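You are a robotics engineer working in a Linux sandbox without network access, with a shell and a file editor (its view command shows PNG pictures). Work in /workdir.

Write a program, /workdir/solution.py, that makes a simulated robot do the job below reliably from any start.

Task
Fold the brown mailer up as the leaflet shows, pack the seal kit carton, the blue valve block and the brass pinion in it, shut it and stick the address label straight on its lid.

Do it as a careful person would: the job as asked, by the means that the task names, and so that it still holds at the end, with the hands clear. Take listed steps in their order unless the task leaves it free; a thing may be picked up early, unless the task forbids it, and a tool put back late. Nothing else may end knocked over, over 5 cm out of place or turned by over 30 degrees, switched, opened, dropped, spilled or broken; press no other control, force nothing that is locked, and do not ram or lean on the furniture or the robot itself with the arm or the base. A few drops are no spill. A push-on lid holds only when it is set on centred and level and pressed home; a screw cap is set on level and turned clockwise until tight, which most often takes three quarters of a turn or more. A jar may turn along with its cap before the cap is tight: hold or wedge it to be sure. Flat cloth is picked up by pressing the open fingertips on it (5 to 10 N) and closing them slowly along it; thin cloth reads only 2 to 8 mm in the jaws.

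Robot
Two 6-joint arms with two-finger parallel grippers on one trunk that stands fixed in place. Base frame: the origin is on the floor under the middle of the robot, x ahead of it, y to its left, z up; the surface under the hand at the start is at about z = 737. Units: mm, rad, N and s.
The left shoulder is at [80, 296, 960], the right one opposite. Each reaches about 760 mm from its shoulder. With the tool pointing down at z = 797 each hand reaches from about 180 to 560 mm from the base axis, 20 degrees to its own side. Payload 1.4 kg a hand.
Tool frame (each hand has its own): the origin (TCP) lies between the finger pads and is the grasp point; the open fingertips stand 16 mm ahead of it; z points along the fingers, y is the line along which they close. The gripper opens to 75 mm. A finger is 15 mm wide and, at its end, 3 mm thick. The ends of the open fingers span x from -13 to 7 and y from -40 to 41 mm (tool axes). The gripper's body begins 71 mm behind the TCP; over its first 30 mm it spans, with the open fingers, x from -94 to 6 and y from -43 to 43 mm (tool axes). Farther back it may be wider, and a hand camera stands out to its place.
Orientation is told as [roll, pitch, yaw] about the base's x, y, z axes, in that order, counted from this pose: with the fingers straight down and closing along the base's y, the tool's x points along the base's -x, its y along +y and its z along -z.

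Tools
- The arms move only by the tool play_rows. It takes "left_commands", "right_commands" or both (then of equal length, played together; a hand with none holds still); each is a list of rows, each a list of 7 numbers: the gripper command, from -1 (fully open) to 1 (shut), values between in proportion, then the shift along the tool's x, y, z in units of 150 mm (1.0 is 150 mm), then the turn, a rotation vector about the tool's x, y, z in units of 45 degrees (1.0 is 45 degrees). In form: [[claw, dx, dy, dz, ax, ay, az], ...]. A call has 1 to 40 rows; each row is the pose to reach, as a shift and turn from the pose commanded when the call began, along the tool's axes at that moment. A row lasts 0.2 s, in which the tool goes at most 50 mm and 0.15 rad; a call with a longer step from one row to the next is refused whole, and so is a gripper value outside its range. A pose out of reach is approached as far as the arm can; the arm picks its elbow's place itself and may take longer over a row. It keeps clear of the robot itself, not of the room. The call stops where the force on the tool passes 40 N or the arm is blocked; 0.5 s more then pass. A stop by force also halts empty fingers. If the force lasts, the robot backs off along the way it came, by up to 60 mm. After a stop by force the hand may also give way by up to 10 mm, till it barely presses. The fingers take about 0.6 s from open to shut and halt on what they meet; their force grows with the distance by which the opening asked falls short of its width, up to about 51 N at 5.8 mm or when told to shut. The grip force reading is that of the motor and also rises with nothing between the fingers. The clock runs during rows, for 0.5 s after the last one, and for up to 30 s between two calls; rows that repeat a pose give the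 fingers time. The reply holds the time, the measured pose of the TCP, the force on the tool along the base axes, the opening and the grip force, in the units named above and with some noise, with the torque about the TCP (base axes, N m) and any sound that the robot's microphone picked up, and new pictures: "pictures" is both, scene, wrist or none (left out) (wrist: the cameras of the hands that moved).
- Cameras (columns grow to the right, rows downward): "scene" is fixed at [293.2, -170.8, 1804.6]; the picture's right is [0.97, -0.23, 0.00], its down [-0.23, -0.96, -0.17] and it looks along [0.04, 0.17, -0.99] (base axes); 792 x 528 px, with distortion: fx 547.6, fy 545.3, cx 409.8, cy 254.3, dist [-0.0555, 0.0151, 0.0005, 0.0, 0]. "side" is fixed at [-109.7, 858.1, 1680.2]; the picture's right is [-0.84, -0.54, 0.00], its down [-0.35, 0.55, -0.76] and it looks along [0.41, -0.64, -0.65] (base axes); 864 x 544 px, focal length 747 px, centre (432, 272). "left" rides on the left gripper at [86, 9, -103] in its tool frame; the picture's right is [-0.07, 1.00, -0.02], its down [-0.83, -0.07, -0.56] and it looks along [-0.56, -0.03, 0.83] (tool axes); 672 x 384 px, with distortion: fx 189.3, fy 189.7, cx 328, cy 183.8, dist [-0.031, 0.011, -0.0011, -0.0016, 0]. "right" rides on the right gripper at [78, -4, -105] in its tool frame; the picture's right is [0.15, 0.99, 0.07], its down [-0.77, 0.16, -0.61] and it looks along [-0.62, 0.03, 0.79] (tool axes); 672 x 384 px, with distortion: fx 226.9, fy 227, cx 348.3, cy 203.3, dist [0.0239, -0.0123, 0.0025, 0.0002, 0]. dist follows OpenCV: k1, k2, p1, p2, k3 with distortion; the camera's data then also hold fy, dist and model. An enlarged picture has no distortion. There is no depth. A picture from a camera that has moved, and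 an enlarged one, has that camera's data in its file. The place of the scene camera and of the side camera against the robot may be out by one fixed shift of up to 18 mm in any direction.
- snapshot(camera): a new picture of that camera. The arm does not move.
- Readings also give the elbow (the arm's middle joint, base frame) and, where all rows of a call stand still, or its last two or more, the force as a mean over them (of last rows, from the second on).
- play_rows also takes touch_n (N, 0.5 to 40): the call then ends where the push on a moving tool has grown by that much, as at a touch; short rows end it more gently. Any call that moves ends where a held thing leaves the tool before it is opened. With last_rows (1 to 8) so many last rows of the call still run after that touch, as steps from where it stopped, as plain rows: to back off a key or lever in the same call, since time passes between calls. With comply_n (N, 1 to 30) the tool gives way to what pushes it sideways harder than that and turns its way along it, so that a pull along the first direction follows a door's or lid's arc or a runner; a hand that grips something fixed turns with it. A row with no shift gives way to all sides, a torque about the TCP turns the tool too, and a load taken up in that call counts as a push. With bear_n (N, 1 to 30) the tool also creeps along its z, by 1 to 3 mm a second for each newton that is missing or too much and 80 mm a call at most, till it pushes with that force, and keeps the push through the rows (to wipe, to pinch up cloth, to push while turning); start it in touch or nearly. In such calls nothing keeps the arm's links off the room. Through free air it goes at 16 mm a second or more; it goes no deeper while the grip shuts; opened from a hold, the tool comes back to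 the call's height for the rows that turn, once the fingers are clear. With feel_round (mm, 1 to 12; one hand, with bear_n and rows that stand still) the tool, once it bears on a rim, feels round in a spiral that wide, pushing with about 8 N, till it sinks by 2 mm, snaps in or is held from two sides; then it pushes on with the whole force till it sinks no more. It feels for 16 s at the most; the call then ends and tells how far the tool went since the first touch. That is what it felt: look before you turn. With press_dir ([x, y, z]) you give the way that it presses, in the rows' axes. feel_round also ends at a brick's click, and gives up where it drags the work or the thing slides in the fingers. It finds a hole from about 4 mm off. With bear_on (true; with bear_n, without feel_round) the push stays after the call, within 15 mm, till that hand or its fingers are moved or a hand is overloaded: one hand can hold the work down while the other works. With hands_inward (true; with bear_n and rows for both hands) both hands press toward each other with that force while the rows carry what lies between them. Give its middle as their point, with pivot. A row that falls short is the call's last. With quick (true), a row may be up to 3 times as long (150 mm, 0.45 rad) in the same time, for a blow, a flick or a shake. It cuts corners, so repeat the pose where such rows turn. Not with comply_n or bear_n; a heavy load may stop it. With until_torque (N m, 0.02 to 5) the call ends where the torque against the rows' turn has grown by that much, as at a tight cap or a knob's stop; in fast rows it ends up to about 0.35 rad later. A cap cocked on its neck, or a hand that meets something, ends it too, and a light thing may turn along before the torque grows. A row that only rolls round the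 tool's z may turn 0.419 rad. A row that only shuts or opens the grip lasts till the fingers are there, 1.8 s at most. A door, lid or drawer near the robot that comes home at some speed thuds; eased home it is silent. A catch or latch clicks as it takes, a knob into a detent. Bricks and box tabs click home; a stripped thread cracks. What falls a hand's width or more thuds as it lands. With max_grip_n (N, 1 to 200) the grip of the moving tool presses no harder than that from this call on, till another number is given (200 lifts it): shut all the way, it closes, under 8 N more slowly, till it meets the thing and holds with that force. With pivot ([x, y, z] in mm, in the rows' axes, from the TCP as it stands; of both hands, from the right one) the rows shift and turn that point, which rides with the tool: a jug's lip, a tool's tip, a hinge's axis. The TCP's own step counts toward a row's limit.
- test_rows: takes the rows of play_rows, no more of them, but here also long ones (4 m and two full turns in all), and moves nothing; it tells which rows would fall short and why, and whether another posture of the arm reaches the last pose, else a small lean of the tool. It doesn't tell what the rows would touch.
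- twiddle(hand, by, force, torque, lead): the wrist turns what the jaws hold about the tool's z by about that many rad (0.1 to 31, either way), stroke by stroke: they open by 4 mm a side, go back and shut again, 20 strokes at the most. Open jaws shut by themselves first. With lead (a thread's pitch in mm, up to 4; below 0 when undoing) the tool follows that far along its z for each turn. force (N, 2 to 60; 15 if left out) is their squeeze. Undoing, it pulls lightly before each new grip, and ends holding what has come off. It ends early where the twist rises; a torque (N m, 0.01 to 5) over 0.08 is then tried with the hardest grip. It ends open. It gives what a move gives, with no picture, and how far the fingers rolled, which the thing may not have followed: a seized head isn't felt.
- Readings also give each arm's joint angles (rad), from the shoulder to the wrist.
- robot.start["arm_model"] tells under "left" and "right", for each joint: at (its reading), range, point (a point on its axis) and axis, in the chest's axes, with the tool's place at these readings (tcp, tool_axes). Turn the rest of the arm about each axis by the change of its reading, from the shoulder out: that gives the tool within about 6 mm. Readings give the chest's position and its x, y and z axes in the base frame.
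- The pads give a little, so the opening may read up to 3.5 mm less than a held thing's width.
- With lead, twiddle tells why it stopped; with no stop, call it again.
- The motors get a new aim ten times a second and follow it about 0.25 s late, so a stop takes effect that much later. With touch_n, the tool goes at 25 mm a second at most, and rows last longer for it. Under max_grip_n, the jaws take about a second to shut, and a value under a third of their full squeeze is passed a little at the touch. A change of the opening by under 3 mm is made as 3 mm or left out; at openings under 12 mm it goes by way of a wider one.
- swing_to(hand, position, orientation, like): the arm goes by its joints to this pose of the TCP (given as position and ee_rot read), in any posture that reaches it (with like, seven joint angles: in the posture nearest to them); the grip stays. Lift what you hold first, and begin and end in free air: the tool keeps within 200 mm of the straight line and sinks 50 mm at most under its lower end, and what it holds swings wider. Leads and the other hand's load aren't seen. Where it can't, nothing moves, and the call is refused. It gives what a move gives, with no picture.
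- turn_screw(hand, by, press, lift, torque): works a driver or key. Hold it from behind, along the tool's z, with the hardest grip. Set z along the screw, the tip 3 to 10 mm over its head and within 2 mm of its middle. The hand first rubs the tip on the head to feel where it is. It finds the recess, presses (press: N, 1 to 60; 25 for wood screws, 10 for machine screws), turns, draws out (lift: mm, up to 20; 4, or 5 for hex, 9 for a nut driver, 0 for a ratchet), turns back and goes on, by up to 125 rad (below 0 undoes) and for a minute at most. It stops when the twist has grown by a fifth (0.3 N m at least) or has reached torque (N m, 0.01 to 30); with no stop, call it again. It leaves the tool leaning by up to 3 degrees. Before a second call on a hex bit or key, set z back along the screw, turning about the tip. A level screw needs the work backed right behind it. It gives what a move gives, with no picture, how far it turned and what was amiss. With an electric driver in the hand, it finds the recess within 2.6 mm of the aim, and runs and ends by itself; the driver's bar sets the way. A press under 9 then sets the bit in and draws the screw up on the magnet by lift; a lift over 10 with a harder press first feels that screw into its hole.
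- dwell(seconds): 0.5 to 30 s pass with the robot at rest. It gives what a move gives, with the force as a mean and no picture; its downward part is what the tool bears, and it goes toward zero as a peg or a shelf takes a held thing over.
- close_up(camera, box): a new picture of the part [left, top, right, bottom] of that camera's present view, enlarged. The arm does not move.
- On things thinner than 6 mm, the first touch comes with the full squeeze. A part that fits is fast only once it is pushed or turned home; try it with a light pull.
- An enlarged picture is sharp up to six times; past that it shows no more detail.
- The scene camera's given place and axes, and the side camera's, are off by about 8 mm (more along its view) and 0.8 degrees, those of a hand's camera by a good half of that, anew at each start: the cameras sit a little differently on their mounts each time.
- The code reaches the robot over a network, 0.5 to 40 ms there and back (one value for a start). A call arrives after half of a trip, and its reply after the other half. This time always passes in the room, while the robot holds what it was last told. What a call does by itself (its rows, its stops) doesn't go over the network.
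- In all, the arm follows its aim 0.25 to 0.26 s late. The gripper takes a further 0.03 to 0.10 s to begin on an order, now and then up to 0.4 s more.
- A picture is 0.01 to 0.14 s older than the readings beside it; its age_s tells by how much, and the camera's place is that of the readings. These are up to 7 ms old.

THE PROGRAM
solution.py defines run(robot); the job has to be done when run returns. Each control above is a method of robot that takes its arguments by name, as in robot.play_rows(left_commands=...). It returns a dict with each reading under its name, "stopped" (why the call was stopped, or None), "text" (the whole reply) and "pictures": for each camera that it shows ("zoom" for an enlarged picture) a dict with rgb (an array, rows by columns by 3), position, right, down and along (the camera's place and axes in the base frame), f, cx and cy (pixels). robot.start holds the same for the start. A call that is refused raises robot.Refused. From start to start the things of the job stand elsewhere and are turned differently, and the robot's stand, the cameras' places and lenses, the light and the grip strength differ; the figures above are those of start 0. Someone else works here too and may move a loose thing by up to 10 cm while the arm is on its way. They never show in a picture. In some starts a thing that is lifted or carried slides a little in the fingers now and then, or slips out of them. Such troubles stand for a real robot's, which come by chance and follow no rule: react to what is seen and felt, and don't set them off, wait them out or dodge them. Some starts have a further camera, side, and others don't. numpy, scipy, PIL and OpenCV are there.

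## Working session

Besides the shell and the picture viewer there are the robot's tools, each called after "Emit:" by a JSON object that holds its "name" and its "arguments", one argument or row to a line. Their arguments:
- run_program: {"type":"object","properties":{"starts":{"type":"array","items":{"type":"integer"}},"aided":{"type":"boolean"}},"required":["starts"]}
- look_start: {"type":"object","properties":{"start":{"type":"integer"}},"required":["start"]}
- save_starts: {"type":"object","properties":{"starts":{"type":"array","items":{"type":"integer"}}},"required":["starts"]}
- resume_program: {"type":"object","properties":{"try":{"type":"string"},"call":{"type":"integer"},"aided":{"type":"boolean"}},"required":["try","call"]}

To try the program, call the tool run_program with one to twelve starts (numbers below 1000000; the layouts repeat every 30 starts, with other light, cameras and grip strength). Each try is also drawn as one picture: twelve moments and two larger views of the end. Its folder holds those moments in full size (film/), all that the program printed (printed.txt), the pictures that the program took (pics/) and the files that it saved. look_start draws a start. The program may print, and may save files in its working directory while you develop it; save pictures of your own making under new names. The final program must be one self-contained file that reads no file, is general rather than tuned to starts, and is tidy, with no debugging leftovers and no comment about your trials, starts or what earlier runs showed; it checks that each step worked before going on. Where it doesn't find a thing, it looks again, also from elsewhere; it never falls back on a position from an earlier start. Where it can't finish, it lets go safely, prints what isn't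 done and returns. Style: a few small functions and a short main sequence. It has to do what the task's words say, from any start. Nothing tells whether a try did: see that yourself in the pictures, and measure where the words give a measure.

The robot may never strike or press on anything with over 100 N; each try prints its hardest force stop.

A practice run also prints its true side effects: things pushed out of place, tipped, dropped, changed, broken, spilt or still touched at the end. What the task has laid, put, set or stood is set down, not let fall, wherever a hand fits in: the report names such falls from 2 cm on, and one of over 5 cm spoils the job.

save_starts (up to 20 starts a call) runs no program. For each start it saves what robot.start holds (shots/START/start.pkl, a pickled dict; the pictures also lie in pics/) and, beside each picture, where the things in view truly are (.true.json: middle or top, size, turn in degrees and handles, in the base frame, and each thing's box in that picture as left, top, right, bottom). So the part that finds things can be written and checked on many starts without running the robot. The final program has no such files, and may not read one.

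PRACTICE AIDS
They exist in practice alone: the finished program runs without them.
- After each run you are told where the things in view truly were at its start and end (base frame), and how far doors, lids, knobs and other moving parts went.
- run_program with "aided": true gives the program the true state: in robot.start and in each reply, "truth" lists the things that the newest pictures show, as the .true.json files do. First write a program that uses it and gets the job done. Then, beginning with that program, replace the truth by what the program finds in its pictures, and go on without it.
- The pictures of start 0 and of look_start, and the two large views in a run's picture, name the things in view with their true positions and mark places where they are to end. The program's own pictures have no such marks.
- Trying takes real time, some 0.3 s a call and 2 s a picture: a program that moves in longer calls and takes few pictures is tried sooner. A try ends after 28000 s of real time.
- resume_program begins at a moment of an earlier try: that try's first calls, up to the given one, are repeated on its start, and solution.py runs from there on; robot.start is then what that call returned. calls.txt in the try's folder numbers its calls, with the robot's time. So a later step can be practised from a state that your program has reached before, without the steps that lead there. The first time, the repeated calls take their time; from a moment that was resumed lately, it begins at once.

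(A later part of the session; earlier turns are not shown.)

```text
truly, at the end (base frame, mm): brown mailer middle [75.0, -478.0, 907.0], turned -162.0 degrees; seal kit carton middle [520.0, 423.0, 741.0], turned 15.0 degrees; blue valve block middle [358.0, 454.0, 740.0], turned 27.0 degrees; brass pinion middle [432.0, 403.0, 741.0], turned -150.0 degrees; address label middle [365.0, -475.0, 808.0], turned -114.0 degrees; brown mailer right outer wall middle [-3.0, -535.0, 970.0], turned to 87.6 degrees (shut 90.0, open 0.0); brown mailer right inner wall middle [23.0, -535.0, 965.0], turned to 84.0 degrees (shut 90.0, open 0.0); brown mailer right wall top middle [16.0, -563.0, 988.0], turned to 64.3 degrees (shut 90.0, open 0.0); brown mailer right back ear middle [-5.0, -558.0, 939.0], turned to 89.3 degrees (shut 90.0, open 0.0); brown mailer right front ear middle [8.0, -510.0, 998.0], turned to 89.4 degrees (shut 90.0, open 0.0); brown mailer right lid wing middle [19.0, -661.0, 967.0], turned to 0.5 degrees (shut 90.0, open 0.0); brown mailer back wall middle [81.0, -547.0, 872.0], turned to 86.9 degrees (shut 90.0, open 0.0); brown mailer front wall middle [104.0, -462.0, 977.0], turned to 87.3 degrees (shut 90.0, open 0.0); brown mailer lid middle [127.0, -626.0, 915.0], turned to -2.2 degrees (shut 90.0, open 0.0); brown mailer left inner wall middle [181.0, -478.0, 883.0], turned to 101.5 degrees (shut 90.0, open 0.0); brown mailer left wall top middle [201.0, -503.0, 899.0], turned to 77.8 degrees (shut 90.0, open 0.0)
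truly, parts that move: brown mailer front wall turns from 90 (shut) to 0 (open) degrees: 0 at the start, 0 to 148.7 on the way, 87.3 at the end; brown mailer right outer wall turns from 90 (shut) to 0 (open) degrees: -0 at the start, -7.3 to 90 on the way, 87.6 at the end; brown mailer right front ear turns from 90 (shut) to 0 (open) degrees: -0 at the start, -34.1 to 163.9 on the way, 89.4 at the end; brown mailer right wall top turns from 90 (shut) to 0 (open) degrees: 0 at the start, -1.7 to 92.7 on the way, 64.3 at the end; brown mailer back wall turns from 90 (shut) to 0 (open) degrees: -0 at the start, -0 to 89.5 on the way, 86.9 at the end; brown mailer right back ear turns from 90 (shut) to 0 (open) degrees: 0 at the start, 0 to 151.8 on the way, 89.3 at the end; brown mailer right inner wall turns from 90 (shut) to 0 (open) degrees: 0 at the start, -1.2 to 111.3 on the way, 84 at the end; brown mailer left front ear turns from 90 (shut) to 0 (open) degrees: -0 at the start, -34.3 to 159.7 on the way, 89.6 at the end

start 68: the program ran to its end; ended at 664 s after 399 calls; force stops 1, the hardest at 40 N; side effects: none; picture: runs/075_start68/film.png
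truly, at the start (base frame, mm): brown mailer middle [347.0, 216.0, 741.0], turned -86.0 degrees; seal kit carton middle [601.0, 447.0, 747.0], turned 86.0 degrees; brown mailer inside top [351.0, 216.0, 742.0], turned -86.0 degrees; blue valve block middle [457.0, 568.0, 747.0], turned -110.0 degrees; brass pinion middle [258.0, 573.0, 747.0], turned 55.0 degrees; address label middle [633.0, -50.0, 814.0], turned -107.0 degrees; brown mailer left wall top middle [333.0, 400.0, 741.0], turned to 0.0 degrees (shut 90.0, open 0.0); brown mailer left inner wall middle [330.0, 439.0, 741.0], turned to 0.0 degrees (shut 90.0, open 0.0); brown mailer left outer wall middle [336.0, 360.0, 741.0], turned to 0.0 degrees (shut 90.0, open 0.0); brown mailer right front ear middle [255.0, 73.0, 741.0], turned to -0.0 degrees (shut 90.0, open 0.0); brown mailer right wall top middle [360.0, 31.0, 741.0], turned to 0.0 degrees (shut 90.0, open 0.0); brown mailer right inner wall middle [363.0, -8.0, 741.0], turned to 0.0 degrees (shut 90.0, open 0.0); brown mailer right outer wall middle [357.0, 71.0, 741.0], turned to -0.0 degrees (shut 90.0, open 0.0); brown mailer left front ear middle [235.0, 343.0, 741.0], turned to -0.0 degrees (shut 90.0, open 0.0); brown mailer left back ear middle [438.0, 358.0, 741.0], turned to 0.0 degrees (shut 90.0, open 0.0); brown mailer front wall middle [244.0, 208.0, 741.0], turned to 0.0 degrees (shut 90.0, open 0.0)
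truly, at the end (base frame, mm): brown mailer middle [345.0, 176.0, 782.0], turned -107.0 degrees; seal kit carton middle [365.0, 580.0, 747.0], turned 41.0 degrees; brown mailer inside top [348.0, 175.0, 781.0], turned -107.0 degrees; blue valve block middle [457.0, 568.0, 747.0], turned -110.0 degrees; brass pinion middle [258.0, 573.0, 747.0], turned 55.0 degrees; address label middle [633.0, -50.0, 814.0], turned -107.0 degrees
truly, parts that move: brown mailer left wall top turns from 90 (shut) to 0 (open) degrees: 0 at the start, -2.1 to 47 on the way, 24.1 at the end; brown mailer left inner wall turns from 90 (shut) to 0 (open) degrees: 0 at the start, -1.4 to 15.1 on the way, 1.5 at the end; brown mailer left outer wall turns from 90 (shut) to 0 (open) degrees: 0 at the start, -12.4 to 11.7 on the way, 0 at the end; brown mailer right front ear turns from 90 (shut) to 0 (open) degrees: -0 at the start, -28 to 158 on the way, 81.8 at the end; brown mailer right wall top turns from 90 (shut) to 0 (open) degrees: 0 at the start, 0 to 3.3 on the way, 0.6 at the end; brown mailer right inner wall turns from 90 (shut) to 0 (open) degrees: 0 at the start, 0 to 0.1 on the way, 0 at the end; brown mailer right outer wall turns from 90 (shut) to 0 (open) degrees: -0 at the start, -4.3 to 5.9 on the way, 0.3 at the end; brown mailer left front ear turns from 90 (shut) to 0 (open) degrees: -0 at the start, -26.3 to 159 on the way, 87.7 at the end

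start 69: the program ran to its end; ended at 747 s after 457 calls; force stops 0; side effects: none; picture: runs/075_start69/film.png
truly, at the start (base frame, mm): brown mailer middle [391.0, 168.0, 736.0], turned -84.0 degrees; seal kit carton middle [582.0, 532.0, 742.0], turned 62.0 degrees; brown mailer inside top [395.0, 168.0, 737.0], turned -84.0 degrees; blue valve block middle [465.0, 682.0, 742.0], turned -157.0 degrees; brass pinion middle [289.0, 579.0, 742.0], turned 176.0 degrees; address label middle [687.0, -192.0, 809.0], turned -45.0 degrees; brown mailer right front ear middle [304.0, 23.0, 736.0], turned to -0.0 degrees (shut 90.0, open 0.0); brown mailer right outer wall middle [406.0, 24.0, 736.0], turned to -0.0 degrees (shut 90.0, open 0.0); brown mailer right wall top middle [410.0, -16.0, 736.0], turned to 0.0 degrees (shut 90.0, open 0.0); brown mailer front wall middle [289.0, 157.0, 736.0], turned to 0.0 degrees (shut 90.0, open 0.0); brown mailer right inner wall middle [414.0, -55.0, 736.0], turned to 0.0 degrees (shut 90.0, open 0.0); brown mailer right back ear middle [506.0, 44.0, 736.0], turned to 0.0 degrees (shut 90.0, open 0.0); brown mailer back wall middle [494.0, 179.0, 736.0], turned to -0.0 degrees (shut 90.0, open 0.0); brown mailer left front ear middle [276.0, 292.0, 736.0], turned to -0.0 degrees (shut 90.0, open 0.0); brown mailer left inner wall middle [368.0, 391.0, 736.0], turned to 0.0 degrees (shut 90.0, open 0.0); brown mailer left wall top middle [372.0, 352.0, 736.0], turned to 0.0 degrees (shut 90.0, open 0.0)
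truly, at the end (base frame, mm): brown mailer middle [449.0, -45.0, 736.0], turned -81.0 degrees; seal kit carton middle [457.0, -86.0, 745.0], turned 9.0 degrees; brown mailer inside top [453.0, -44.0, 737.0], turned -81.0 degrees; blue valve block middle [439.0, 8.0, 745.0], turned -171.0 degrees; brass pinion middle [436.0, -36.0, 745.0], turned 110.0 degrees; address label middle [451.0, -42.0, 808.0], turned -81.0 degrees
truly, parts that move: brown mailer right front ear turns from 90 (shut) to 0 (open) degrees: -0 at the start, -24.2 to 154.5 on the way, 89.6 at the end; brown mailer right outer wall turns from 90 (shut) to 0 (open) degrees: -0 at the start, -6.6 to 90.3 on the way, 89.7 at the end; brown mailer right wall top turns from 90 (shut) to 0 (open) degrees: 0 at the start, -1.5 to 99.4 on the way, 80.5 at the end; brown mailer front wall turns from 90 (shut) to 0 (open) degrees: 0 at the start, 0 to 145.9 on the way, 89.3 at the end; brown mailer right inner wall turns from 90 (shut) to 0 (open) degrees: 0 at the start, -1 to 103.5 on the way, 98.8 at the end; brown mailer right back ear turns from 90 (shut) to 0 (open) degrees: 0 at the start, 0 to 152.8 on the way, 89.6 at the end; brown mailer back wall turns from 90 (shut) to 0 (open) degrees: -0 at the start, -0 to 91.1 on the way, 91 at the end; brown mailer left front ear turns from 90 (shut) to 0 (open) degrees: -0 at the start, -23.3 to 161.7 on the way, 89.6 at the end

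start 70: the program ran to its end; ended at 747 s after 476 calls; force stops 0; side effects: none; picture: runs/075_start70/film.png
truly, at the start (base frame, mm): brown mailer middle [453.0, -72.0, 740.0], turned -48.0 degrees; seal kit carton middle [427.0, 340.0, 747.0], turned -157.0 degrees; brown mailer inside top [456.0, -69.0, 742.0], turned -48.0 degrees; blue valve block middle [569.0, 304.0, 747.0], turned 10.0 degrees; brass pinion middle [317.0, 202.0, 747.0], turned 152.0 degrees; address label middle [619.0, -384.0, 814.0], turned -73.0 degrees; brown mailer left front ear middle [288.0, -38.0, 740.0], turned to -0.0 degrees (shut 90.0, open 0.0); brown mailer front wall middle [377.0, -140.0, 740.0], turned to 0.0 degrees (shut 90.0, open 0.0); brown mailer left inner wall middle [304.0, 96.0, 740.0], turned to 0.0 degrees (shut 90.0, open 0.0); brown mailer left wall top middle [330.0, 66.0, 740.0], turned to 0.0 degrees (shut 90.0, open 0.0); brown mailer left back ear middle [439.0, 97.0, 740.0], turned to 0.0 degrees (shut 90.0, open 0.0); brown mailer left outer wall middle [357.0, 37.0, 740.0], turned to 0.0 degrees (shut 90.0, open 0.0); brown mailer left lid wing middle [524.0, 158.0, 740.0], turned to 0.0 degrees (shut 90.0, open 0.0); brown mailer right front ear middle [467.0, -240.0, 740.0], turned to -0.0 degrees (shut 90.0, open 0.0); brown mailer back wall middle [530.0, -3.0, 740.0], turned to -0.0 degrees (shut 90.0, open 0.0); brown mailer right outer wall middle [550.0, -180.0, 740.0], turned to -0.0 degrees (shut 90.0, open 0.0)
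truly, at the end (base frame, mm): brown mailer middle [433.0, 0.0, 740.0], turned -74.0 degrees; seal kit carton middle [448.0, -41.0, 750.0], turned -164.0 degrees; brown mailer inside top [437.0, 1.0, 742.0], turned -74.0 degrees; blue valve block middle [416.0, 51.0, 750.0], turned 15.0 degrees; brass pinion middle [430.0, 3.0, 750.0], turned -131.0 degrees; address label middle [438.0, -1.0, 813.0], turned -74.0 degrees
truly, parts that move: brown mailer left front ear turns from 90 (shut) to 0 (open) degrees: -0 at the start, -35.5 to 158.3 on the way, 89.6 at the end; brown mailer front wall turns from 90 (shut) to 0 (open) degrees: 0 at the start, 0 to 148.9 on the way, 89.3 at the end; brown mailer left inner wall turns from 90 (shut) to 0 (open) degrees: 0 at the start, -0.6 to 103.8 on the way, 97.5 at the end; brown mailer left wall top turns from 90 (shut) to 0 (open) degrees: 0 at the start, -1.1 to 98.6 on the way, 81.9 at the end; brown mailer left back ear turns from 90 (shut) to 0 (open) degrees: 0 at the start, 0 to 156.1 on the way, 89.6 at the end; brown mailer left outer wall turns from 90 (shut) to 0 (open) degrees: 0 at the start, -5.4 to 90.2 on the way, 89.7 at the end; brown mailer left lid wing turns from 90 (shut) to 0 (open) degrees: 0 at the start, 0 to 172 on the way, 103.1 at the end; brown mailer right front ear turns from 90 (shut) to 0 (open) degrees: -0 at the start, -35.9 to 158.8 on the way, 89.6 at the end

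start 76: the program ran to its end; ended at 815 s after 512 calls; force stops 0; side effects: none; picture: runs/075_start76/film.png
truly, at the start (base frame, mm): brown mailer middle [252.0, 132.0, 749.0], turned -73.0 degrees; seal kit carton middle [213.0, 532.0, 755.0], turned -9.0 degrees; brown mailer inside top [256.0, 133.0, 750.0], turned -73.0 degrees; blue valve block middle [458.0, 412.0, 756.0], turned 28.0 degrees; brass pinion middle [454.0, 484.0, 756.0], turned 26.0 degrees; address label middle [348.0, -360.0, 822.0], turned -63.0 degrees; brown mailer right outer wall middle [294.0, -7.0, 749.0], turned to -0.0 degrees (shut 90.0, open 0.0); brown mailer right wall top middle [305.0, -45.0, 749.0], turned to 0.0 degrees (shut 90.0, open 0.0); brown mailer right front ear middle [193.0, -27.0, 749.0], turned to -0.0 degrees (shut 90.0, open 0.0); brown mailer right back ear middle [388.0, 32.0, 749.0], turned to 0.0 degrees (shut 90.0, open 0.0); brown mailer right inner wall middle [316.0, -83.0, 749.0], turned to 0.0 degrees (shut 90.0, open 0.0); brown mailer front wall middle [153.0, 102.0, 749.0], turned to 0.0 degrees (shut 90.0, open 0.0); brown mailer back wall middle [351.0, 162.0, 749.0], turned to -0.0 degrees (shut 90.0, open 0.0); brown mailer right lid wing middle [484.0, 72.0, 749.0], turned to 0.0 degrees (shut 90.0, open 0.0); brown mailer left inner wall middle [187.0, 347.0, 749.0], turned to 0.0 degrees (shut 90.0, open 0.0); brown mailer lid middle [448.0, 191.0, 749.0], turned to -0.0 degrees (shut 90.0, open 0.0)
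truly, at the end (base frame, mm): brown mailer middle [456.0, 13.0, 749.0], turned -75.0 degrees; seal kit carton middle [462.0, -31.0, 758.0], turned 14.0 degrees; brown mailer inside top [459.0, 14.0, 750.0], turned -75.0 degrees; blue valve block middle [437.0, 60.0, 759.0], turned 14.0 degrees; brass pinion middle [443.0, 23.0, 759.0], turned -11.0 degrees; address label middle [455.0, 14.0, 821.0], turned -75.0 degrees
truly, parts that move: brown mailer right outer wall turns from 90 (shut) to 0 (open) degrees: -0 at the start, -5.9 to 90.3 on the way, 89.7 at the end; brown mailer right wall top turns from 90 (shut) to 0 (open) degrees: 0 at the start, -1.2 to 99.4 on the way, 81.5 at the end; brown mailer right front ear turns from 90 (shut) to 0 (open) degrees: -0 at the start, -23.2 to 159 on the way, 89.6 at the end; brown mailer right back ear turns from 90 (shut) to 0 (open) degrees: 0 at the start, 0 to 156.7 on the way, 89.6 at the end; brown mailer right inner wall turns from 90 (shut) to 0 (open) degrees: 0 at the start, -0.7 to 109.1 on the way, 97.9 at the end; brown mailer front wall turns from 90 (shut) to 0 (open) degrees: 0 at the start, 0 to 145.4 on the way, 89.3 at the end; brown mailer back wall turns from 90 (shut) to 0 (open) degrees: -0 at the start, -0 to 91.1 on the way, 91 at the end; brown mailer right lid wing turns from 90 (shut) to 0 (open) degrees: 0 at the start, 0 to 172 on the way, 103.1 at the end

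start 81: the program ran to its end; ended at 843 s after 455 calls; force stops 0; side effects: sp box left side is still touched; sp box left inner is still touched; picture: runs/075_start81/film.png
truly, at the start (base frame, mm): brown mailer middle [265.0, 191.0, 736.0], turned -111.0 degrees; seal kit carton middle [384.0, 546.0, 742.0], turned -26.0 degrees; brown mailer inside top [269.0, 190.0, 738.0], turned -111.0 degrees; blue valve block middle [125.0, 603.0, 743.0], turned 21.0 degrees; brass pinion middle [259.0, 638.0, 743.0], turned -5.0 degrees; address label middle [359.0, -210.0, 810.0], turned -84.0 degrees; brown mailer right back ear middle [311.0, 29.0, 736.0], turned to 0.0 degrees (shut 90.0, open 0.0); brown mailer right outer wall middle [213.0, 56.0, 736.0], turned to -0.0 degrees (shut 90.0, open 0.0); brown mailer right wall top middle [199.0, 19.0, 736.0], turned to 0.0 degrees (shut 90.0, open 0.0); brown mailer right inner wall middle [185.0, -18.0, 736.0], turned to 0.0 degrees (shut 90.0, open 0.0); brown mailer right lid wing middle [412.0, 2.0, 736.0], turned to 0.0 degrees (shut 90.0, open 0.0); brown mailer back wall middle [361.0, 155.0, 736.0], turned to -0.0 degrees (shut 90.0, open 0.0); brown mailer right front ear middle [122.0, 102.0, 736.0], turned to -0.0 degrees (shut 90.0, open 0.0); brown mailer lid middle [456.0, 118.0, 736.0], turned to -0.0 degrees (shut 90.0, open 0.0); label feeder middle [394.0, -206.0, 772.0], turned -84.0 degrees; brown mailer front wall middle [169.0, 228.0, 736.0], turned to 0.0 degrees (shut 90.0, open 0.0)
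truly, at the end (base frame, mm): brown mailer middle [417.0, 138.0, 737.0], turned -76.0 degrees; seal kit carton middle [384.0, 546.0, 742.0], turned -26.0 degrees; brown mailer inside top [421.0, 139.0, 738.0], turned -76.0 degrees; blue valve block middle [455.0, 445.0, 743.0], turned 20.0 degrees; brass pinion middle [259.0, 638.0, 743.0], turned -5.0 degrees; address label middle [359.0, -210.0, 810.0], turned -84.0 degrees; brown mailer left outer wall middle [391.0, 244.0, 773.0], turned to 89.7 degrees (shut 90.0, open 0.0); brown mailer left inner wall middle [393.0, 237.0, 774.0], turned to 92.9 degrees (shut 90.0, open 0.0); brown mailer left back ear middle [427.0, 249.0, 771.0], turned to 89.6 degrees (shut 90.0, open 0.0); brown mailer left wall top middle [392.0, 241.0, 810.0], turned to 87.5 degrees (shut 90.0, open 0.0); brown mailer left front ear middle [357.0, 232.0, 771.0], turned to 89.6 degrees (shut 90.0, open 0.0); brown mailer back wall middle [481.0, 154.0, 774.0], turned to 90.8 degrees (shut 90.0, open 0.0); brown mailer left lid wing middle [449.0, 275.0, 875.0], turned to 0.1 degrees (shut 90.0, open 0.0); brown mailer front wall middle [354.0, 122.0, 773.0], turned to 91.0 degrees (shut 90.0, open 0.0); brown mailer right inner wall middle [458.0, -24.0, 795.0], turned to 47.5 degrees (shut 90.0, open 0.0); brown mailer right lid wing middle [510.0, 34.0, 876.0], turned to 0.9 degrees (shut 90.0, open 0.0)
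truly, parts that move: brown mailer right back ear turns from 90 (shut) to 0 (open) degrees: 0 at the start, 0 to 156.9 on the way, 89.1 at the end; brown mailer right outer wall turns from 90 (shut) to 0 (open) degrees: -0 at the start, -6.7 to 90.3 on the way, 14.6 at the end; brown mailer right wall top turns from 90 (shut) to 0 (open) degrees: 0 at the start, -1.5 to 99.6 on the way, 51.3 at the end; brown mailer right inner wall turns from 90 (shut) to 0 (open) degrees: 0 at the start, -1 to 96.6 on the way, 47.5 at the end; brown mailer right lid wing turns from 90 (shut) to 0 (open) degrees: 0 at the start, 0 to 0.9 on the way, 0.9 at the end; brown mailer back wall turns from 90 (shut) to 0 (open) degrees: -0 at the start, -0 to 90.9 on the way, 90.8 at the end; brown mailer right front ear turns from 90 (shut) to 0 (open) degrees: -0 at the start, -36.3 to 158.4 on the way, 88.7 at the end; brown mailer lid turns from 90 (shut) to 0 (open) degrees: -0 at the start, -0 to 0.1 on the way, 0 at the end

start 14: the program ran to its end; ended at 771 s after 494 calls; force stops 0; side effects: none; picture: runs/075_start14/film.png
truly, at the start (base frame, mm): brown mailer middle [363.0, 14.0, 742.0], turned -71.0 degrees; seal kit carton middle [321.0, 329.0, 749.0], turned -116.0 degrees; brown mailer inside top [367.0, 15.0, 744.0], turned -71.0 degrees; blue valve block middle [248.0, 364.0, 749.0], turned -90.0 degrees; brass pinion middle [452.0, 252.0, 749.0], turned -105.0 degrees; address label middle [494.0, -359.0, 816.0], turned -52.0 degrees; brown mailer front wall middle [266.0, -19.0, 742.0], turned to 0.0 degrees (shut 90.0, open 0.0); brown mailer right front ear middle [310.0, -147.0, 742.0], turned to -0.0 degrees (shut 90.0,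 open 0.0); brown mailer left front ear middle [224.0, 109.0, 742.0], turned to -0.0 degrees (shut 90.0, open 0.0); brown mailer left wall top middle [304.0, 189.0, 742.0], turned to 0.0 degrees (shut 90.0, open 0.0); brown mailer left inner wall middle [291.0, 226.0, 742.0], turned to 0.0 degrees (shut 90.0, open 0.0); brown mailer left outer wall middle [317.0, 151.0, 742.0], turned to 0.0 degrees (shut 90.0, open 0.0); brown mailer right outer wall middle [410.0, -124.0, 742.0], turned to -0.0 degrees (shut 90.0, open 0.0); brown mailer back wall middle [461.0, 47.0, 742.0], turned to -0.0 degrees (shut 90.0, open 0.0); brown mailer right wall top middle [423.0, -161.0, 742.0], turned to 0.0 degrees (shut 90.0, open 0.0); brown mailer left back ear middle [416.0, 174.0, 742.0], turned to 0.0 degrees (shut 90.0, open 0.0)
truly, at the end (base frame, mm): brown mailer middle [448.0, 38.0, 742.0], turned -74.0 degrees; seal kit carton middle [453.0, -5.0, 752.0], turned -165.0 degrees; brown mailer inside top [452.0, 39.0, 744.0], turned -74.0 degrees; blue valve block middle [436.0, 85.0, 752.0], turned -166.0 degrees; brass pinion middle [438.0, 49.0, 752.0], turned -107.0 degrees; address label middle [444.0, 30.0, 815.0], turned -75.0 degrees
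truly, parts that move: brown mailer front wall turns from 90 (shut) to 0 (open) degrees: 0 at the start, 0 to 150.6 on the way, 89.3 at the end; brown mailer right front ear turns from 90 (shut) to 0 (open) degrees: -0 at the start, -42.8 to 158.7 on the way, 89.6 at the end; brown mailer left front ear turns from 90 (shut) to 0 (open) degrees: -0 at the start, -42.8 to 157.7 on the way, 89.6 at the end; brown mailer left wall top turns from 90 (shut) to 0 (open) degrees: 0 at the start, -1.5 to 98.6 on the way, 83.9 at the end; brown mailer left inner wall turns from 90 (shut) to 0 (open) degrees: 0 at the start, -1.3 to 102 on the way, 95.5 at the end; brown mailer left outer wall turns from 90 (shut) to 0 (open) degrees: 0 at the start, -6 to 90.2 on the way, 89.7 at the end; brown mailer right outer wall turns from 90 (shut) to 0 (open) degrees: -0 at the start, -8 to 90.3 on the way, 89.7 at the end; brown mailer back wall turns from 90 (shut) to 0 (open) degrees: -0 at the start, -0 to 91.1 on the way, 91 at the end

start 15: the program ran to its end; ended at 829 s after 526 calls; force stops 1, the hardest at 40 N; side effects: none; picture: runs/075_start15/film.png
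truly, at the start (base frame, mm): brown mailer middle [370.0, 93.0, 742.0], turned -89.0 degrees; seal kit carton middle [642.0, 348.0, 748.0], turned 19.0 degrees; brown mailer inside top [374.0, 93.0, 743.0], turned -89.0 degrees; blue valve block middle [472.0, 306.0, 749.0], turned 133.0 degrees; brass pinion middle [411.0, 444.0, 748.0], turned -44.0 degrees; address label middle [349.0, -419.0, 815.0], turned -71.0 degrees; brown mailer right front ear middle [272.0, -45.0, 742.0], turned to -0.0 degrees (shut 90.0, open 0.0); brown mailer left front ear middle [265.0, 225.0, 742.0], turned to -0.0 degrees (shut 90.0, open 0.0); brown mailer left wall top middle [365.0, 277.0, 742.0], turned to 0.0 degrees (shut 90.0, open 0.0); brown mailer front wall middle [267.0, 90.0, 742.0], turned to 0.0 degrees (shut 90.0, open 0.0); brown mailer left inner wall middle [364.0, 317.0, 742.0], turned to 0.0 degrees (shut 90.0, open 0.0); brown mailer left outer wall middle [366.0, 237.0, 742.0], turned to 0.0 degrees (shut 90.0, open 0.0); brown mailer right outer wall middle [374.0, -52.0, 742.0], turned to -0.0 degrees (shut 90.0, open 0.0); brown mailer right wall top middle [375.0, -92.0, 742.0], turned to 0.0 degrees (shut 90.0, open 0.0); brown mailer right inner wall middle [376.0, -132.0, 742.0], turned to 0.0 degrees (shut 90.0, open 0.0); brown mailer left back ear middle [468.0, 230.0, 742.0], turned to 0.0 degrees (shut 90.0, open 0.0)
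truly, at the end (base frame, mm): brown mailer middle [443.0, 16.0, 742.0], turned -75.0 degrees; seal kit carton middle [450.0, -26.0, 751.0], turned 15.0 degrees; blue valve block middle [427.0, 67.0, 752.0], turned -166.0 degrees; brass pinion middle [430.0, 28.0, 751.0], turned -51.0 degrees; address label middle [438.0, 19.0, 814.0], turned -89.0 degrees; label feeder middle [382.0, -408.0, 778.0], turned -71.0 degrees
truly, parts that move: brown mailer right front ear turns from 90 (shut) to 0 (open) degrees: -0 at the start, -41.4 to 158.6 on the way, 89.6 at the end; brown mailer left front ear turns from 90 (shut) to 0 (open) degrees: -0 at the start, -41.4 to 157.8 on the way, 89.6 at the end; brown mailer left wall top turns from 90 (shut) to 0 (open) degrees: 0 at the start, -1.1 to 81.1 on the way, 77.3 at the end; brown mailer front wall turns from 90 (shut) to 0 (open) degrees: 0 at the start, 0 to 150.1 on the way, 89.3 at the end; brown mailer left inner wall turns from 90 (shut) to 0 (open) degrees: 0 at the start, -0.6 to 110.6 on the way, 102 at the end; brown mailer left outer wall turns from 90 (shut) to 0 (open) degrees: 0 at the start, -5.3 to 90.1 on the way, 89.7 at the end; brown mailer right outer wall turns from 90 (shut) to 0 (open) degrees: -0 at the start, -6.8 to 90.2 on the way, 89.7 at the end; brown mailer right wall top turns from 90 (shut) to 0 (open) degrees: 0 at the start, -1.4 to 99 on the way, 84.6 at the end

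start 17: the program ran to its end; ended at 716 s after 451 calls; force stops 0; side effects: none; picture: runs/075_start17/film.png
truly, at the start (base frame, mm): brown mailer middle [334.0, -25.0, 746.0], turned -76.0 degrees; seal kit carton middle [594.0, 393.0, 753.0], turned -43.0 degrees; brown mailer inside top [338.0, -24.0, 747.0], turned -76.0 degrees; blue valve block middle [390.0, 244.0, 752.0], turned -166.0 degrees; brass pinion middle [470.0, 312.0, 752.0], turned 55.0 degrees; address label middle [443.0, -427.0, 819.0], turned -101.0 degrees; brown mailer right outer wall middle [370.0, -165.0, 746.0], turned to -0.0 degrees (shut 90.0, open 0.0); brown mailer front wall middle [235.0, -50.0, 746.0], turned to 0.0 degrees (shut 90.0, open 0.0); brown mailer right front ear middle [269.0, -181.0, 746.0], turned to -0.0 degrees (shut 90.0, open 0.0); brown mailer right wall top middle [380.0, -204.0, 746.0], turned to 0.0 degrees (shut 90.0, open 0.0); brown mailer back wall middle [434.0, 0.0, 746.0], turned to -0.0 degrees (shut 90.0, open 0.0); brown mailer left inner wall middle [279.0, 192.0, 746.0], turned to 0.0 degrees (shut 90.0, open 0.0); brown mailer right back ear middle [466.0, -131.0, 746.0], turned to 0.0 degrees (shut 90.0, open 0.0); brown mailer left wall top middle [289.0, 154.0, 746.0], turned to 0.0 degrees (shut 90.0, open 0.0); brown mailer left outer wall middle [299.0, 116.0, 746.0], turned to 0.0 degrees (shut 90.0, open 0.0); brown mailer right inner wall middle [389.0, -242.0, 746.0], turned to 0.0 degrees (shut 90.0, open 0.0)
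truly, at the end (base frame, mm): brown mailer middle [431.0, 1.0, 746.0], turned -85.0 degrees; seal kit carton middle [430.0, -42.0, 756.0], turned 4.0 degrees; brown mailer inside top [435.0, 1.0, 747.0], turned -85.0 degrees; blue valve block middle [424.0, 51.0, 755.0], turned -176.0 degrees; brass pinion middle [422.0, 13.0, 755.0], turned 43.0 degrees; address label middle [431.0, -3.0, 819.0], turned -86.0 degrees
truly, parts that move: brown mailer right outer wall turns from 90 (shut) to 0 (open) degrees: -0 at the start, -6.2 to 90.3 on the way, 89.7 at the end; brown mailer front wall turns from 90 (shut) to 0 (open) degrees: 0 at the start, 0 to 148.9 on the way, 89.3 at the end; brown mailer right front ear turns from 90 (shut) to 0 (open) degrees: -0 at the start, -35.5 to 159.9 on the way, 89.6 at the end; brown mailer right wall top turns from 90 (shut) to 0 (open) degrees: 0 at the start, -1.3 to 99.3 on the way, 80 at the end; brown mailer back wall turns from 90 (shut) to 0 (open) degrees: -0 at the start, -0 to 91.1 on the way, 91 at the end; brown mailer left inner wall turns from 90 (shut) to 0 (open) degrees: 0 at the start, -0.8 to 109.5 on the way, 99 at the end; brown mailer right back ear turns from 90 (shut) to 0 (open) degrees: 0 at the start, 0 to 157.2 on the way, 89.6 at the end; brown mailer left wall top turns from 90 (shut) to 0 (open) degrees: 0 at the start, -1.2 to 97.9 on the way, 80.4 at the end
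```

```bash
cd /workdir && ./sm 075 300; grep -H 'pale\|feeder\|^grip' runs/075*/log.txt | sed 's/runs.075_//; s/.log.txt//'
```

```text
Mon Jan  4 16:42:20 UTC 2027
# runs/075_start14: == end call 490, drags 2, lifts 6, presses 2
VERDICT label [-6.1 -6.6 74.5] -1.0 2 lid [ 0. 0. 72.5] LIW=96 LLW=103 LWT=84 RIW=99 RLW=103 RWT=80
# runs/075_start15: == end call 520, drags 4, lifts 6, presses 2
NOTE 7 7 stopped in row 7 (left hand): the force on the tool passed its limit at 40 N (the readings are from after the stop); the commanded pose is now the mea
RETRY Failed('stopped in row 7 (left hand): the force on the tool passed its limit at 40 N (the readings are from after the stop); the c carry_out:1570 bend_front:1027 lift_edge:984
VERDICT label [-4.1 4.2 73.5] -14.0 2 lid [ 0.3 1. 71.5] LIW=102 LLW=103 LWT=77 RIW=95 RLW=103 RWT=85
EXC Failed('the label is not straight and in the middle') check_label:1533
# runs/075_start17: == end call 447, drags 1, lifts 6, presses 2
VERDICT label [-0.3 -4. 74.5] -1.0 2 lid [ 0. 0. 72.5] LIW=99 LLW=103 LWT=80 RIW=99 RLW=103 RWT=80
# runs/075_start61: == end call 512, drags 3, lifts 6, presses 2
VERDICT label [-3.2 -4.4 74.5] 0.0 2 lid [ 1.2 0.7 72.5] LIW=101 LLW=103 LWT=79 RIW=97 RLW=103 RWT=82
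# runs/075_start62: == end call 494, drags 2, lifts 6, presses 2
NOTE 23 23 stopped in row 23 (left hand): the held thing left the tool; the commanded pose is now the measured one
VERDICT label [-2.9 -6.5 73.5] 0.0 2 lid [ 0. 0. 72.5] LIW=100 LLW=103 LWT=80 RLW=103
# runs/075_start66: == label call 433, drags 2, lifts 6, presses 2
NOTE 9 17 stopped in row 9 (right hand): the arm was blocked (arm near the robot's body); the commanded pose is now the measured one
RETRY Failed("stopped in row 9 (right hand): the arm was blocked (arm near the robot's body); the commanded pose is now the measured one carry_out:1568 peel_label:1484
NOTE 1 1 left hand : row 1 (row 1: joint 4 at its end (1 is at the shoulder); short by 11.0 mm and 0.0 rad)
NOTE 6 15 right hand : row 6 (row 6: the arm would meet the robot's body; short by 9.0 mm and 0.0 rad)
NOTE 5 9 right hand : row 5 (row 5: the arm would meet the robot's body; short by 5.0 mm and 0.0 rad)
NOTE 1 4 right hand : row 1 (row 1: the arm would meet the robot's body; short by 3.0 mm and 0.0 rad)
NOTE 2 3 right hand : row 2 (row 2: the arm would meet the robot's body; short by 7.0 mm and 0.0 rad)
NOTE 1 1 right hand : row 1 (row 1: the arm would meet the robot's body; short by 4.0 mm and 0.0 rad)
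NOTE 1 1 right hand : row 1 (row 1: the arm would meet the robot's body; short by 27.0 mm and 0.0 rad)
RETRY Failed('a pose was out of reach') carry_out:1568 peel_label:1485 settle:268
NOTE 9 9 left hand : row 9 (row 9: joint 4 at its end (1 is at the shoulder); short by 6.0 mm and 0.0 rad)
NOTE 6 15 right hand : row 6 (row 6: the arm would meet the robot's body; short by 7.0 mm and 0.0 rad)
NOTE 4 9 right hand : row 4 (row 4: the arm would meet the robot's body; short by 3.0 mm and 0.0 rad)
NOTE 2 5 right hand : row 2 (row 2: the arm would meet the robot's body; short by 6.0 mm and 0.0 rad)
NOTE 2 3 right hand : row 2 (row 2: the arm would meet the robot's body; short by 7.0 mm and 0.0 rad)
NOTE 1 1 right hand : row 1 (row 1: the arm would meet the robot's body; short by 23.0 mm and 0.0 rad)
EXC Failed('a pose was out of reach') carry_out:1568 peel_label:1485 settle:268
# runs/075_start67: == rollR call 324, drags 1, lifts 6, presses 2
NOTE 2 3 stopped in row 2 (right hand): the force on the tool passed its limit at 40 N (the readings are from after the stop); the commanded pose is now the me
RETRY Failed('stopped in row 2 (right hand): the force on the tool passed its limit at 40 N (the readings are from after the stop); the carry_out:1570 second_side:1157 finish_side:1142 press_tabs:1127
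RETRY Failed('the mailer is not to be seen as it should be') carry_out:1565 locate:618
EXC Failed('the mailer is not to be seen as it should be') carry_out:1565 locate:618
# runs/075_start68: == rollL call 323, drags 2, lifts 9, presses 3
RETRY Failed('the fingers are 0 mm apart on the front ear') carry_out:1570 raise_front:1012 pinches:682
NOTE 2 3 stopped in row 2 (left hand): the force on the tool passed its limit at 40 N (the readings are from after the stop); the commanded pose is now the mea
RETRY Failed('stopped in row 2 (left hand): the force on the tool passed its limit at 40 N (the readings are from after the stop); the c carry_out:1570 bend_front:1031
NOTE 7 23 left hand : row 7 (row 7: joint 6 at its end (1 is at the shoulder); short by 26.0 mm and 0.0 rad)
NOTE leave a pose was out of reach
NOTE 9 9 left hand : row 9 (row 9: joint 6 at its end (1 is at the shoulder); short by 8.0 mm and 0.0 rad)
NOTE 2 3 left hand : row 2 (row 2: joint 6 at its end (1 is at the shoulder); short by 12.0 mm and 0.017 rad)
NOTE 2 11 right hand : row 2 (row 2: joint 4 at its end (1 is at the shoulder); short by 2.0 mm and 0.087 rad)
RETRY Failed('the fingers are 30 mm apart on the rolled wall') carry_out:1570 first_side:1152 finish_side:1141 pinches:682
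RETRY Failed('the fingers are 0 mm apart on a wall') carry_out:1566 make_room:899 shift:1165 hold_wall:958 pinches:682
EXC Failed('the mailer is not to be seen as it should be') carry_out:1565 locate:618
# runs/075_start69: == end call 453, drags 2, lifts 6, presses 2
VERDICT label [ 2.4 2.7 73.5] 0.0 2 lid [ 0. 0. 71.5] LIW=101 LLW=103 LWT=79 RIW=99 RLW=103 RWT=80
# runs/075_start70: == end call 472, drags 2, lifts 6, presses 2
VERDICT label [ 4.5 -2.3 74.5] 0.0 2 lid [ 0. 0. 72.5] LIW=98 LLW=103 LWT=82 RIW=98 RLW=103 RWT=81
# runs/075_start76: == end call 508, drags 4, lifts 6, presses 2
NOTE 3 3 left hand : row 3 (row 3: joint 6 at its end (1 is at the shoulder); short by 11.0 mm and 0.017 rad)
VERDICT label [-0.7 1.2 73.5] 0.0 2 lid [ 0. 0. 72.5] LIW=102 LLW=103 LWT=78 RIW=98 RLW=103 RWT=82
# runs/075_start81: == rollR call 320, drags 4, lifts 14, presses 10
NOTE 7 7 right hand : row 7 (row 7: the arm would meet the robot's body; short by 12.0 mm and 0.035 rad)
NOTE 16 16 right hand : row 16 (row 16: the arm would meet the robot's body; short by 4.0 mm and 0.017 rad)
NOTE 7 9 left hand : row 7 (row 7: the arm would meet the robot's body; short by 3.0 mm and 0.0 rad)
NOTE 2 2 left hand : row 2 (row 2: the arm would meet the robot's body; short by 10.0 mm and 0.0 rad)
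RETRY Failed('the fingers are 30 mm apart on the rolled wall') carry_out:1570 second_side:1157 finish_side:1141 pinches:682
RETRY Failed('the fingers are 30 mm apart on the rolled wall') carry_out:1570 second_side:1157 finish_side:1141 pinches:682
EXC Failed('the fingers are 30 mm apart on the rolled wall') carry_out:1570 second_side:1157 finish_side:1141 pinches:682
start14:  feeder 1.4755536
start14:grip (45, 1)
start14:  feeder 0.56203806
start14:  pale [-5.2 -7.3] [65. 97.] -0.9
start15:  feeder 1.2434524
start15:grip (45, 1)
start15:  feeder 0.4769811
start15:  pale [-4.3  3.8] [63. 97.] -13.0
start17:  feeder 1.4331099
start17:grip (45, -1)
start17:  feeder 0.5792995
start17:  pale [-1.5 -4. ] [64. 97.] 0.0
start61:  feeder 1.2614782
start61:grip (45, 1)
start61:  feeder 0.5737852
start61:  pale [-4.1 -4.8] [65. 98.] -1.3
start62:  feeder 1.1470474
start62:grip (45, 1)
start62:  feeder 0.46673998
start62:  pale [-2.  -7.5] [65. 96.] 0.0
start66:  feeder 1.5376772
start66:grip (80, 1)
start66:  feeder 1.5381479
start66:grip (80, 1)
start66:  feeder 1.5386993
start66:grip (80, 1)
start69:  feeder 1.5593385
start69:grip (40, 1)
start69:  feeder 0.5522144
start69:  pale [1. 2.] [64. 96.] 0.0
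start70:  feeder 1.5837728
start70:grip (45, 1)
start70:  feeder 0.4881502
start70:  pale [ 5. -2.] [96. 64.] 0.0
start76:  feeder 1.388595
start76:grip (45, 1)
start76:  feeder 0.47304097
start76:  pale [-0.5  1. ] [64. 95.] 0.0
```

```bash
cd /workdir && cp -r src old/src_075 && ./lg 075_start15 label end 200; ./lg 075_start14 label rub 200; ./lg 075_start15 bend earL 200 | head -12
```

```text
#### 075_start15
== label call 432
 loc k40 0.99 [447. 24. 8.] err [-0.2 -1. -0.2]
[drag] 708 l=(-18,82,71 e -4,-2,4 w0 F-3.0,-0.9,-6.6 N11) r=(2,-90,71 e 0,3,4 w0 F2.5,-1.2,-6.9 N7) box=447,19,742,12,0 carton=-5,-45,10,4,0 block=-11,52,12,-177,0 pinion=-15,13,10,-62,0
[drag] 709 l=(-21,82,71 e -9,-3,4 w0 F-3.5,-1.0,-6.5 N8) r=(2,-90,70 e 1,9,5 w0 F2.8,-0.7,-7.3 N13)
 loc k41 0.94 [443. 22. 12.] err [-0.9 -0.1 -0.5]
[drag] 730 l=(-3,87,71 e -6,-3,4 w0 F-3.3,-0.7,-6.6 N8) r=(1,-90,70 e 2,4,5 w0 F2.6,-1.0,-6.7 N10) L=91 TF=89
[drag] 731 l=(-10,84,71 e -8,-6,4 w0 F-3.6,-1.3,-6.8 N8) r=(1,-89,71 e 4,11,4 w0 F3.0,-0.5,-7.5 N10)
 loc k42 0.94 [443. 21. 12.] err [-0.9 -0.1 -0.5]
[drag] 752 l=(-2,87,71 e -7,-3,4 w0 F-3.2,-0.6,-6.8 N9) r=(1,-90,70 e 1,5,5 w0 F2.7,-0.9,-6.8 N14)
[drag] 753 l=(-13,86,71 e 1,-7,4 w0 F-3.0,-1.1,-6.6 N7) r=(2,-89,71 e 1,12,4 w0 F2.8,0.1,-7.5 N8) box=443,16,742,15,0 carton=-5,-44,10,3,0 block=-9,52,12,-178,0 pinion=-14,13,10,-63,0
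 loc k43 0.94 [439. 20. 15.] err [-0.8 -0.1 -0.8]
 label 0.67 n1 [348. -416.] 40 err [-0. 0.4] 21
 label 1.00 n0 [350. -417.] 40 err [2. -1.3] 21
 feeder 1.2434524
grip (45, 1)
[start] 773 l=(-293,617,219 e -0,-3,0 w14 F0,-0.5,0.2 N2) r=(-232,-417,74 e 2,1,0 w28 F1.1,0.4,-0.6 N2)
[peeled] 784 r=(-216,-408,182 e -1,-2,2 w0 F-1.5,-0.8,1.4 N2) label=-200,-394,158,-75,51
 feeder 0.4769811
 loc k45 0.93 [439. 20. 15.] err [-0.9 -0.1 -0.9]
[over] 788 r=(-9,0,143 e -0,-1,-1 w0 F0.8,0.3,-0.2 N1) label=13,7,124,-103,38
[47] 788 r=(-9,1,135 e 1,-2,-2 w0 F2.1,0.7,-1.0 N2) label=13,7,116,-103,39
[30] 790 r=(-23,-1,117 e -1,-0,-2 w0 F1.0,0.3,-0.1 N2) label=3,4,102,-103,31
[15] 791 r=(-30,-1,97 e -1,-0,-2 w0 F0.2,0.2,0.3 N4) label=-0,4,92,-103,18
[4] 792 r=(-32,-1,81 e -0,-0,-2 w0 F1.0,0.3,-0.3 N3) label=0,5,84,-103,8
[press] 796 l=(19,9,76 e 6,-9,-1 w0 F1.2,-2.9,-8.5 N10)
[open] 798 r=(-30,-3,83 e 2,2,3 w16 F0.3,0.2,-0.3 N2) label=-3,5,82,-103,8
[out] 799 r=(-44,-1,84 e 0,0,3 w16 F-1.9,-0.6,1.7 N7) label=-3,5,78,-103,7
[out] 800 r=(-58,-2,84 e -0,0,3 w16 F-2.6,-0.8,2.2 N2)
[out] 802 r=(-73,-2,83 e -0,1,3 w16 F-2.8,-0.8,2.3 N6)
 loc k46 0.94 [439. 19. 15.] err [-0.8 -0.1 -0.8]
 stray 0
== rub call 510
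 loc k47 0.94 [439. 19. 15.] err [-0.8 -0.1 -0.8]
 loc k48 0.94 [439. 20. 15.] err [-0.9 -0.1 -0.8]
 stray 0
== end call 520
#### 075_start14
== label call 435
 loc k40 0.83 [440. 17. 4.] err [0.8 0.1 -0.5]
[drag] 696 l=(-3,119,71 e -4,-8,4 w0 F-1.6,1.1,-6.9 N8) r=(33,-59,73 e 2,4,2 w0 F1.4,1.3,-7.9 N13) box=448,38,742,16,0 carton=17,-14,10,-168,0 block=5,77,10,-169,0 pinion=5,41,10,-110,0
[drag] 697 l=(-4,116,71 e -9,-20,4 w0 F-2.3,-0.5,-7.7 N9) r=(33,-58,73 e 5,12,2 w0 F2.3,2.9,-9.3 N13)
 loc k41 0.93 [453. 48. 16.] err [0.6 1. -0.4]
 label 0.73 n1 [506. -343.] 42 err [5.8 7.2] 4
 label 1.00 n0 [501. -346.] 39 err [1.2 3.8] 1
 feeder 1.4755536
grip (45, 1)
[start] 716 l=(-301,599,217 e -1,-2,1 w14 F-0.3,-0.2,0.7 N1) r=(-98,-408,74 e 1,0,-2 w28 F0.9,0.2,-1.2 N2) TF=88
[peeled] 727 r=(-84,-401,178 e 1,-1,4 w0 F-1.0,-0.4,1.3 N3) label=-70,-397,154,-67,52
 feeder 0.56203806
 loc k43 0.94 [453. 48. 16.] err [0.7 0.8 -0.4]
[over] 730 r=(-9,0,143 e 0,-1,-2 w0 F2.4,0.8,-1.3 N2) label=10,-5,126,-91,39
[47] 731 r=(-9,1,136 e -0,-1,-3 w0 F2.4,0.7,-1.4 N4) label=10,-5,118,-91,39
[30] 733 r=(-22,0,117 e -2,-1,-3 w0 F1.1,0.3,-0.2 N4) label=0,-7,102,-91,35
[15] 734 r=(-29,-1,97 e -2,0,-2 w0 F0.6,0.1,0.0 N4) label=-3,-7,92,-91,19
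[4] 735 r=(-32,-0,80 e -0,-0,-1 w0 F0.9,0.3,-0.3 N4) label=-4,-7,82,-91,1
[press] 739 l=(20,8,76 e 5,-8,-1 w0 F0.5,-2.7,-8.1 N8)
[open] 740 r=(-31,-3,82 e 3,2,4 w16 F0.1,0.0,-0.1 N2) label=-5,-8,80,-91,0
[out] 742 r=(-42,-1,83 e -1,1,3 w16 F-3.3,-0.9,2.8 N3) label=-6,-7,76,-91,0
[out] 743 r=(-58,-1,83 e 0,0,3 w16 F-2.2,-0.6,2.0 N3) label=-6,-7,74,-91,0
[out] 744 r=(-73,-1,84 e -0,0,2 w16 F-2.1,-0.7,2.1 N4)
 loc k44 0.94 [453. 48. 16.] err [0.7 0.9 -0.5]
 stray 0
== rub call 480
#### 075_start15
== bend call 149
 loc k8 0.82 [361. 101. -14.] err [0.1 0.1 -0.1] F=6
[hold] 236 r=(24,36,-3 e 1,7,6 w0 F0.0,0.7,-18.1 N19)
NOTE 7 7 stopped in row 7 (left hand): the force on the tool passed its limit at 40 N (the readings are from after the stop); the commanded pose is now the mea
RETRY Failed('stopped in row 7 (left hand): the force on the tool passed its limit at 40 N (the readings are from after the stop); the c carry_out:1570 bend_front:1027 lift_edge:984
[exc] 241 l=(-118,80,4 e 0,0,0 w50 F0.0,0.0,0.0 N1) r=(25,44,5 e 0,0,0 w0 F0.0,0.0,0.0 N2)

 loc k9 0.92 [360. 98. -13.] err [-0.3 -0.1 -0.8] F=6
[hold] 259 l=(-452,346,219 e -1,-0,0 w64 F0.1,-0.1,0.2 N2) r=(22,36,-4 e 3,7,7 w0 F0.1,0.7,-17.9 N18) box=364,95,742,-13,0
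[edge] 265 l=(-110,82,6 e -0,-2,-2 w51 F7.5,-0.3,-6.6 N13) r=(19,35,-5 e 6,8,8 w0 F-4.2,0.5,-17.8 N18)
[lift] 267 l=(-79,81,58 e 3,-1,4 w50 F4.1,-0.2,0.4 N10) FW=58
```

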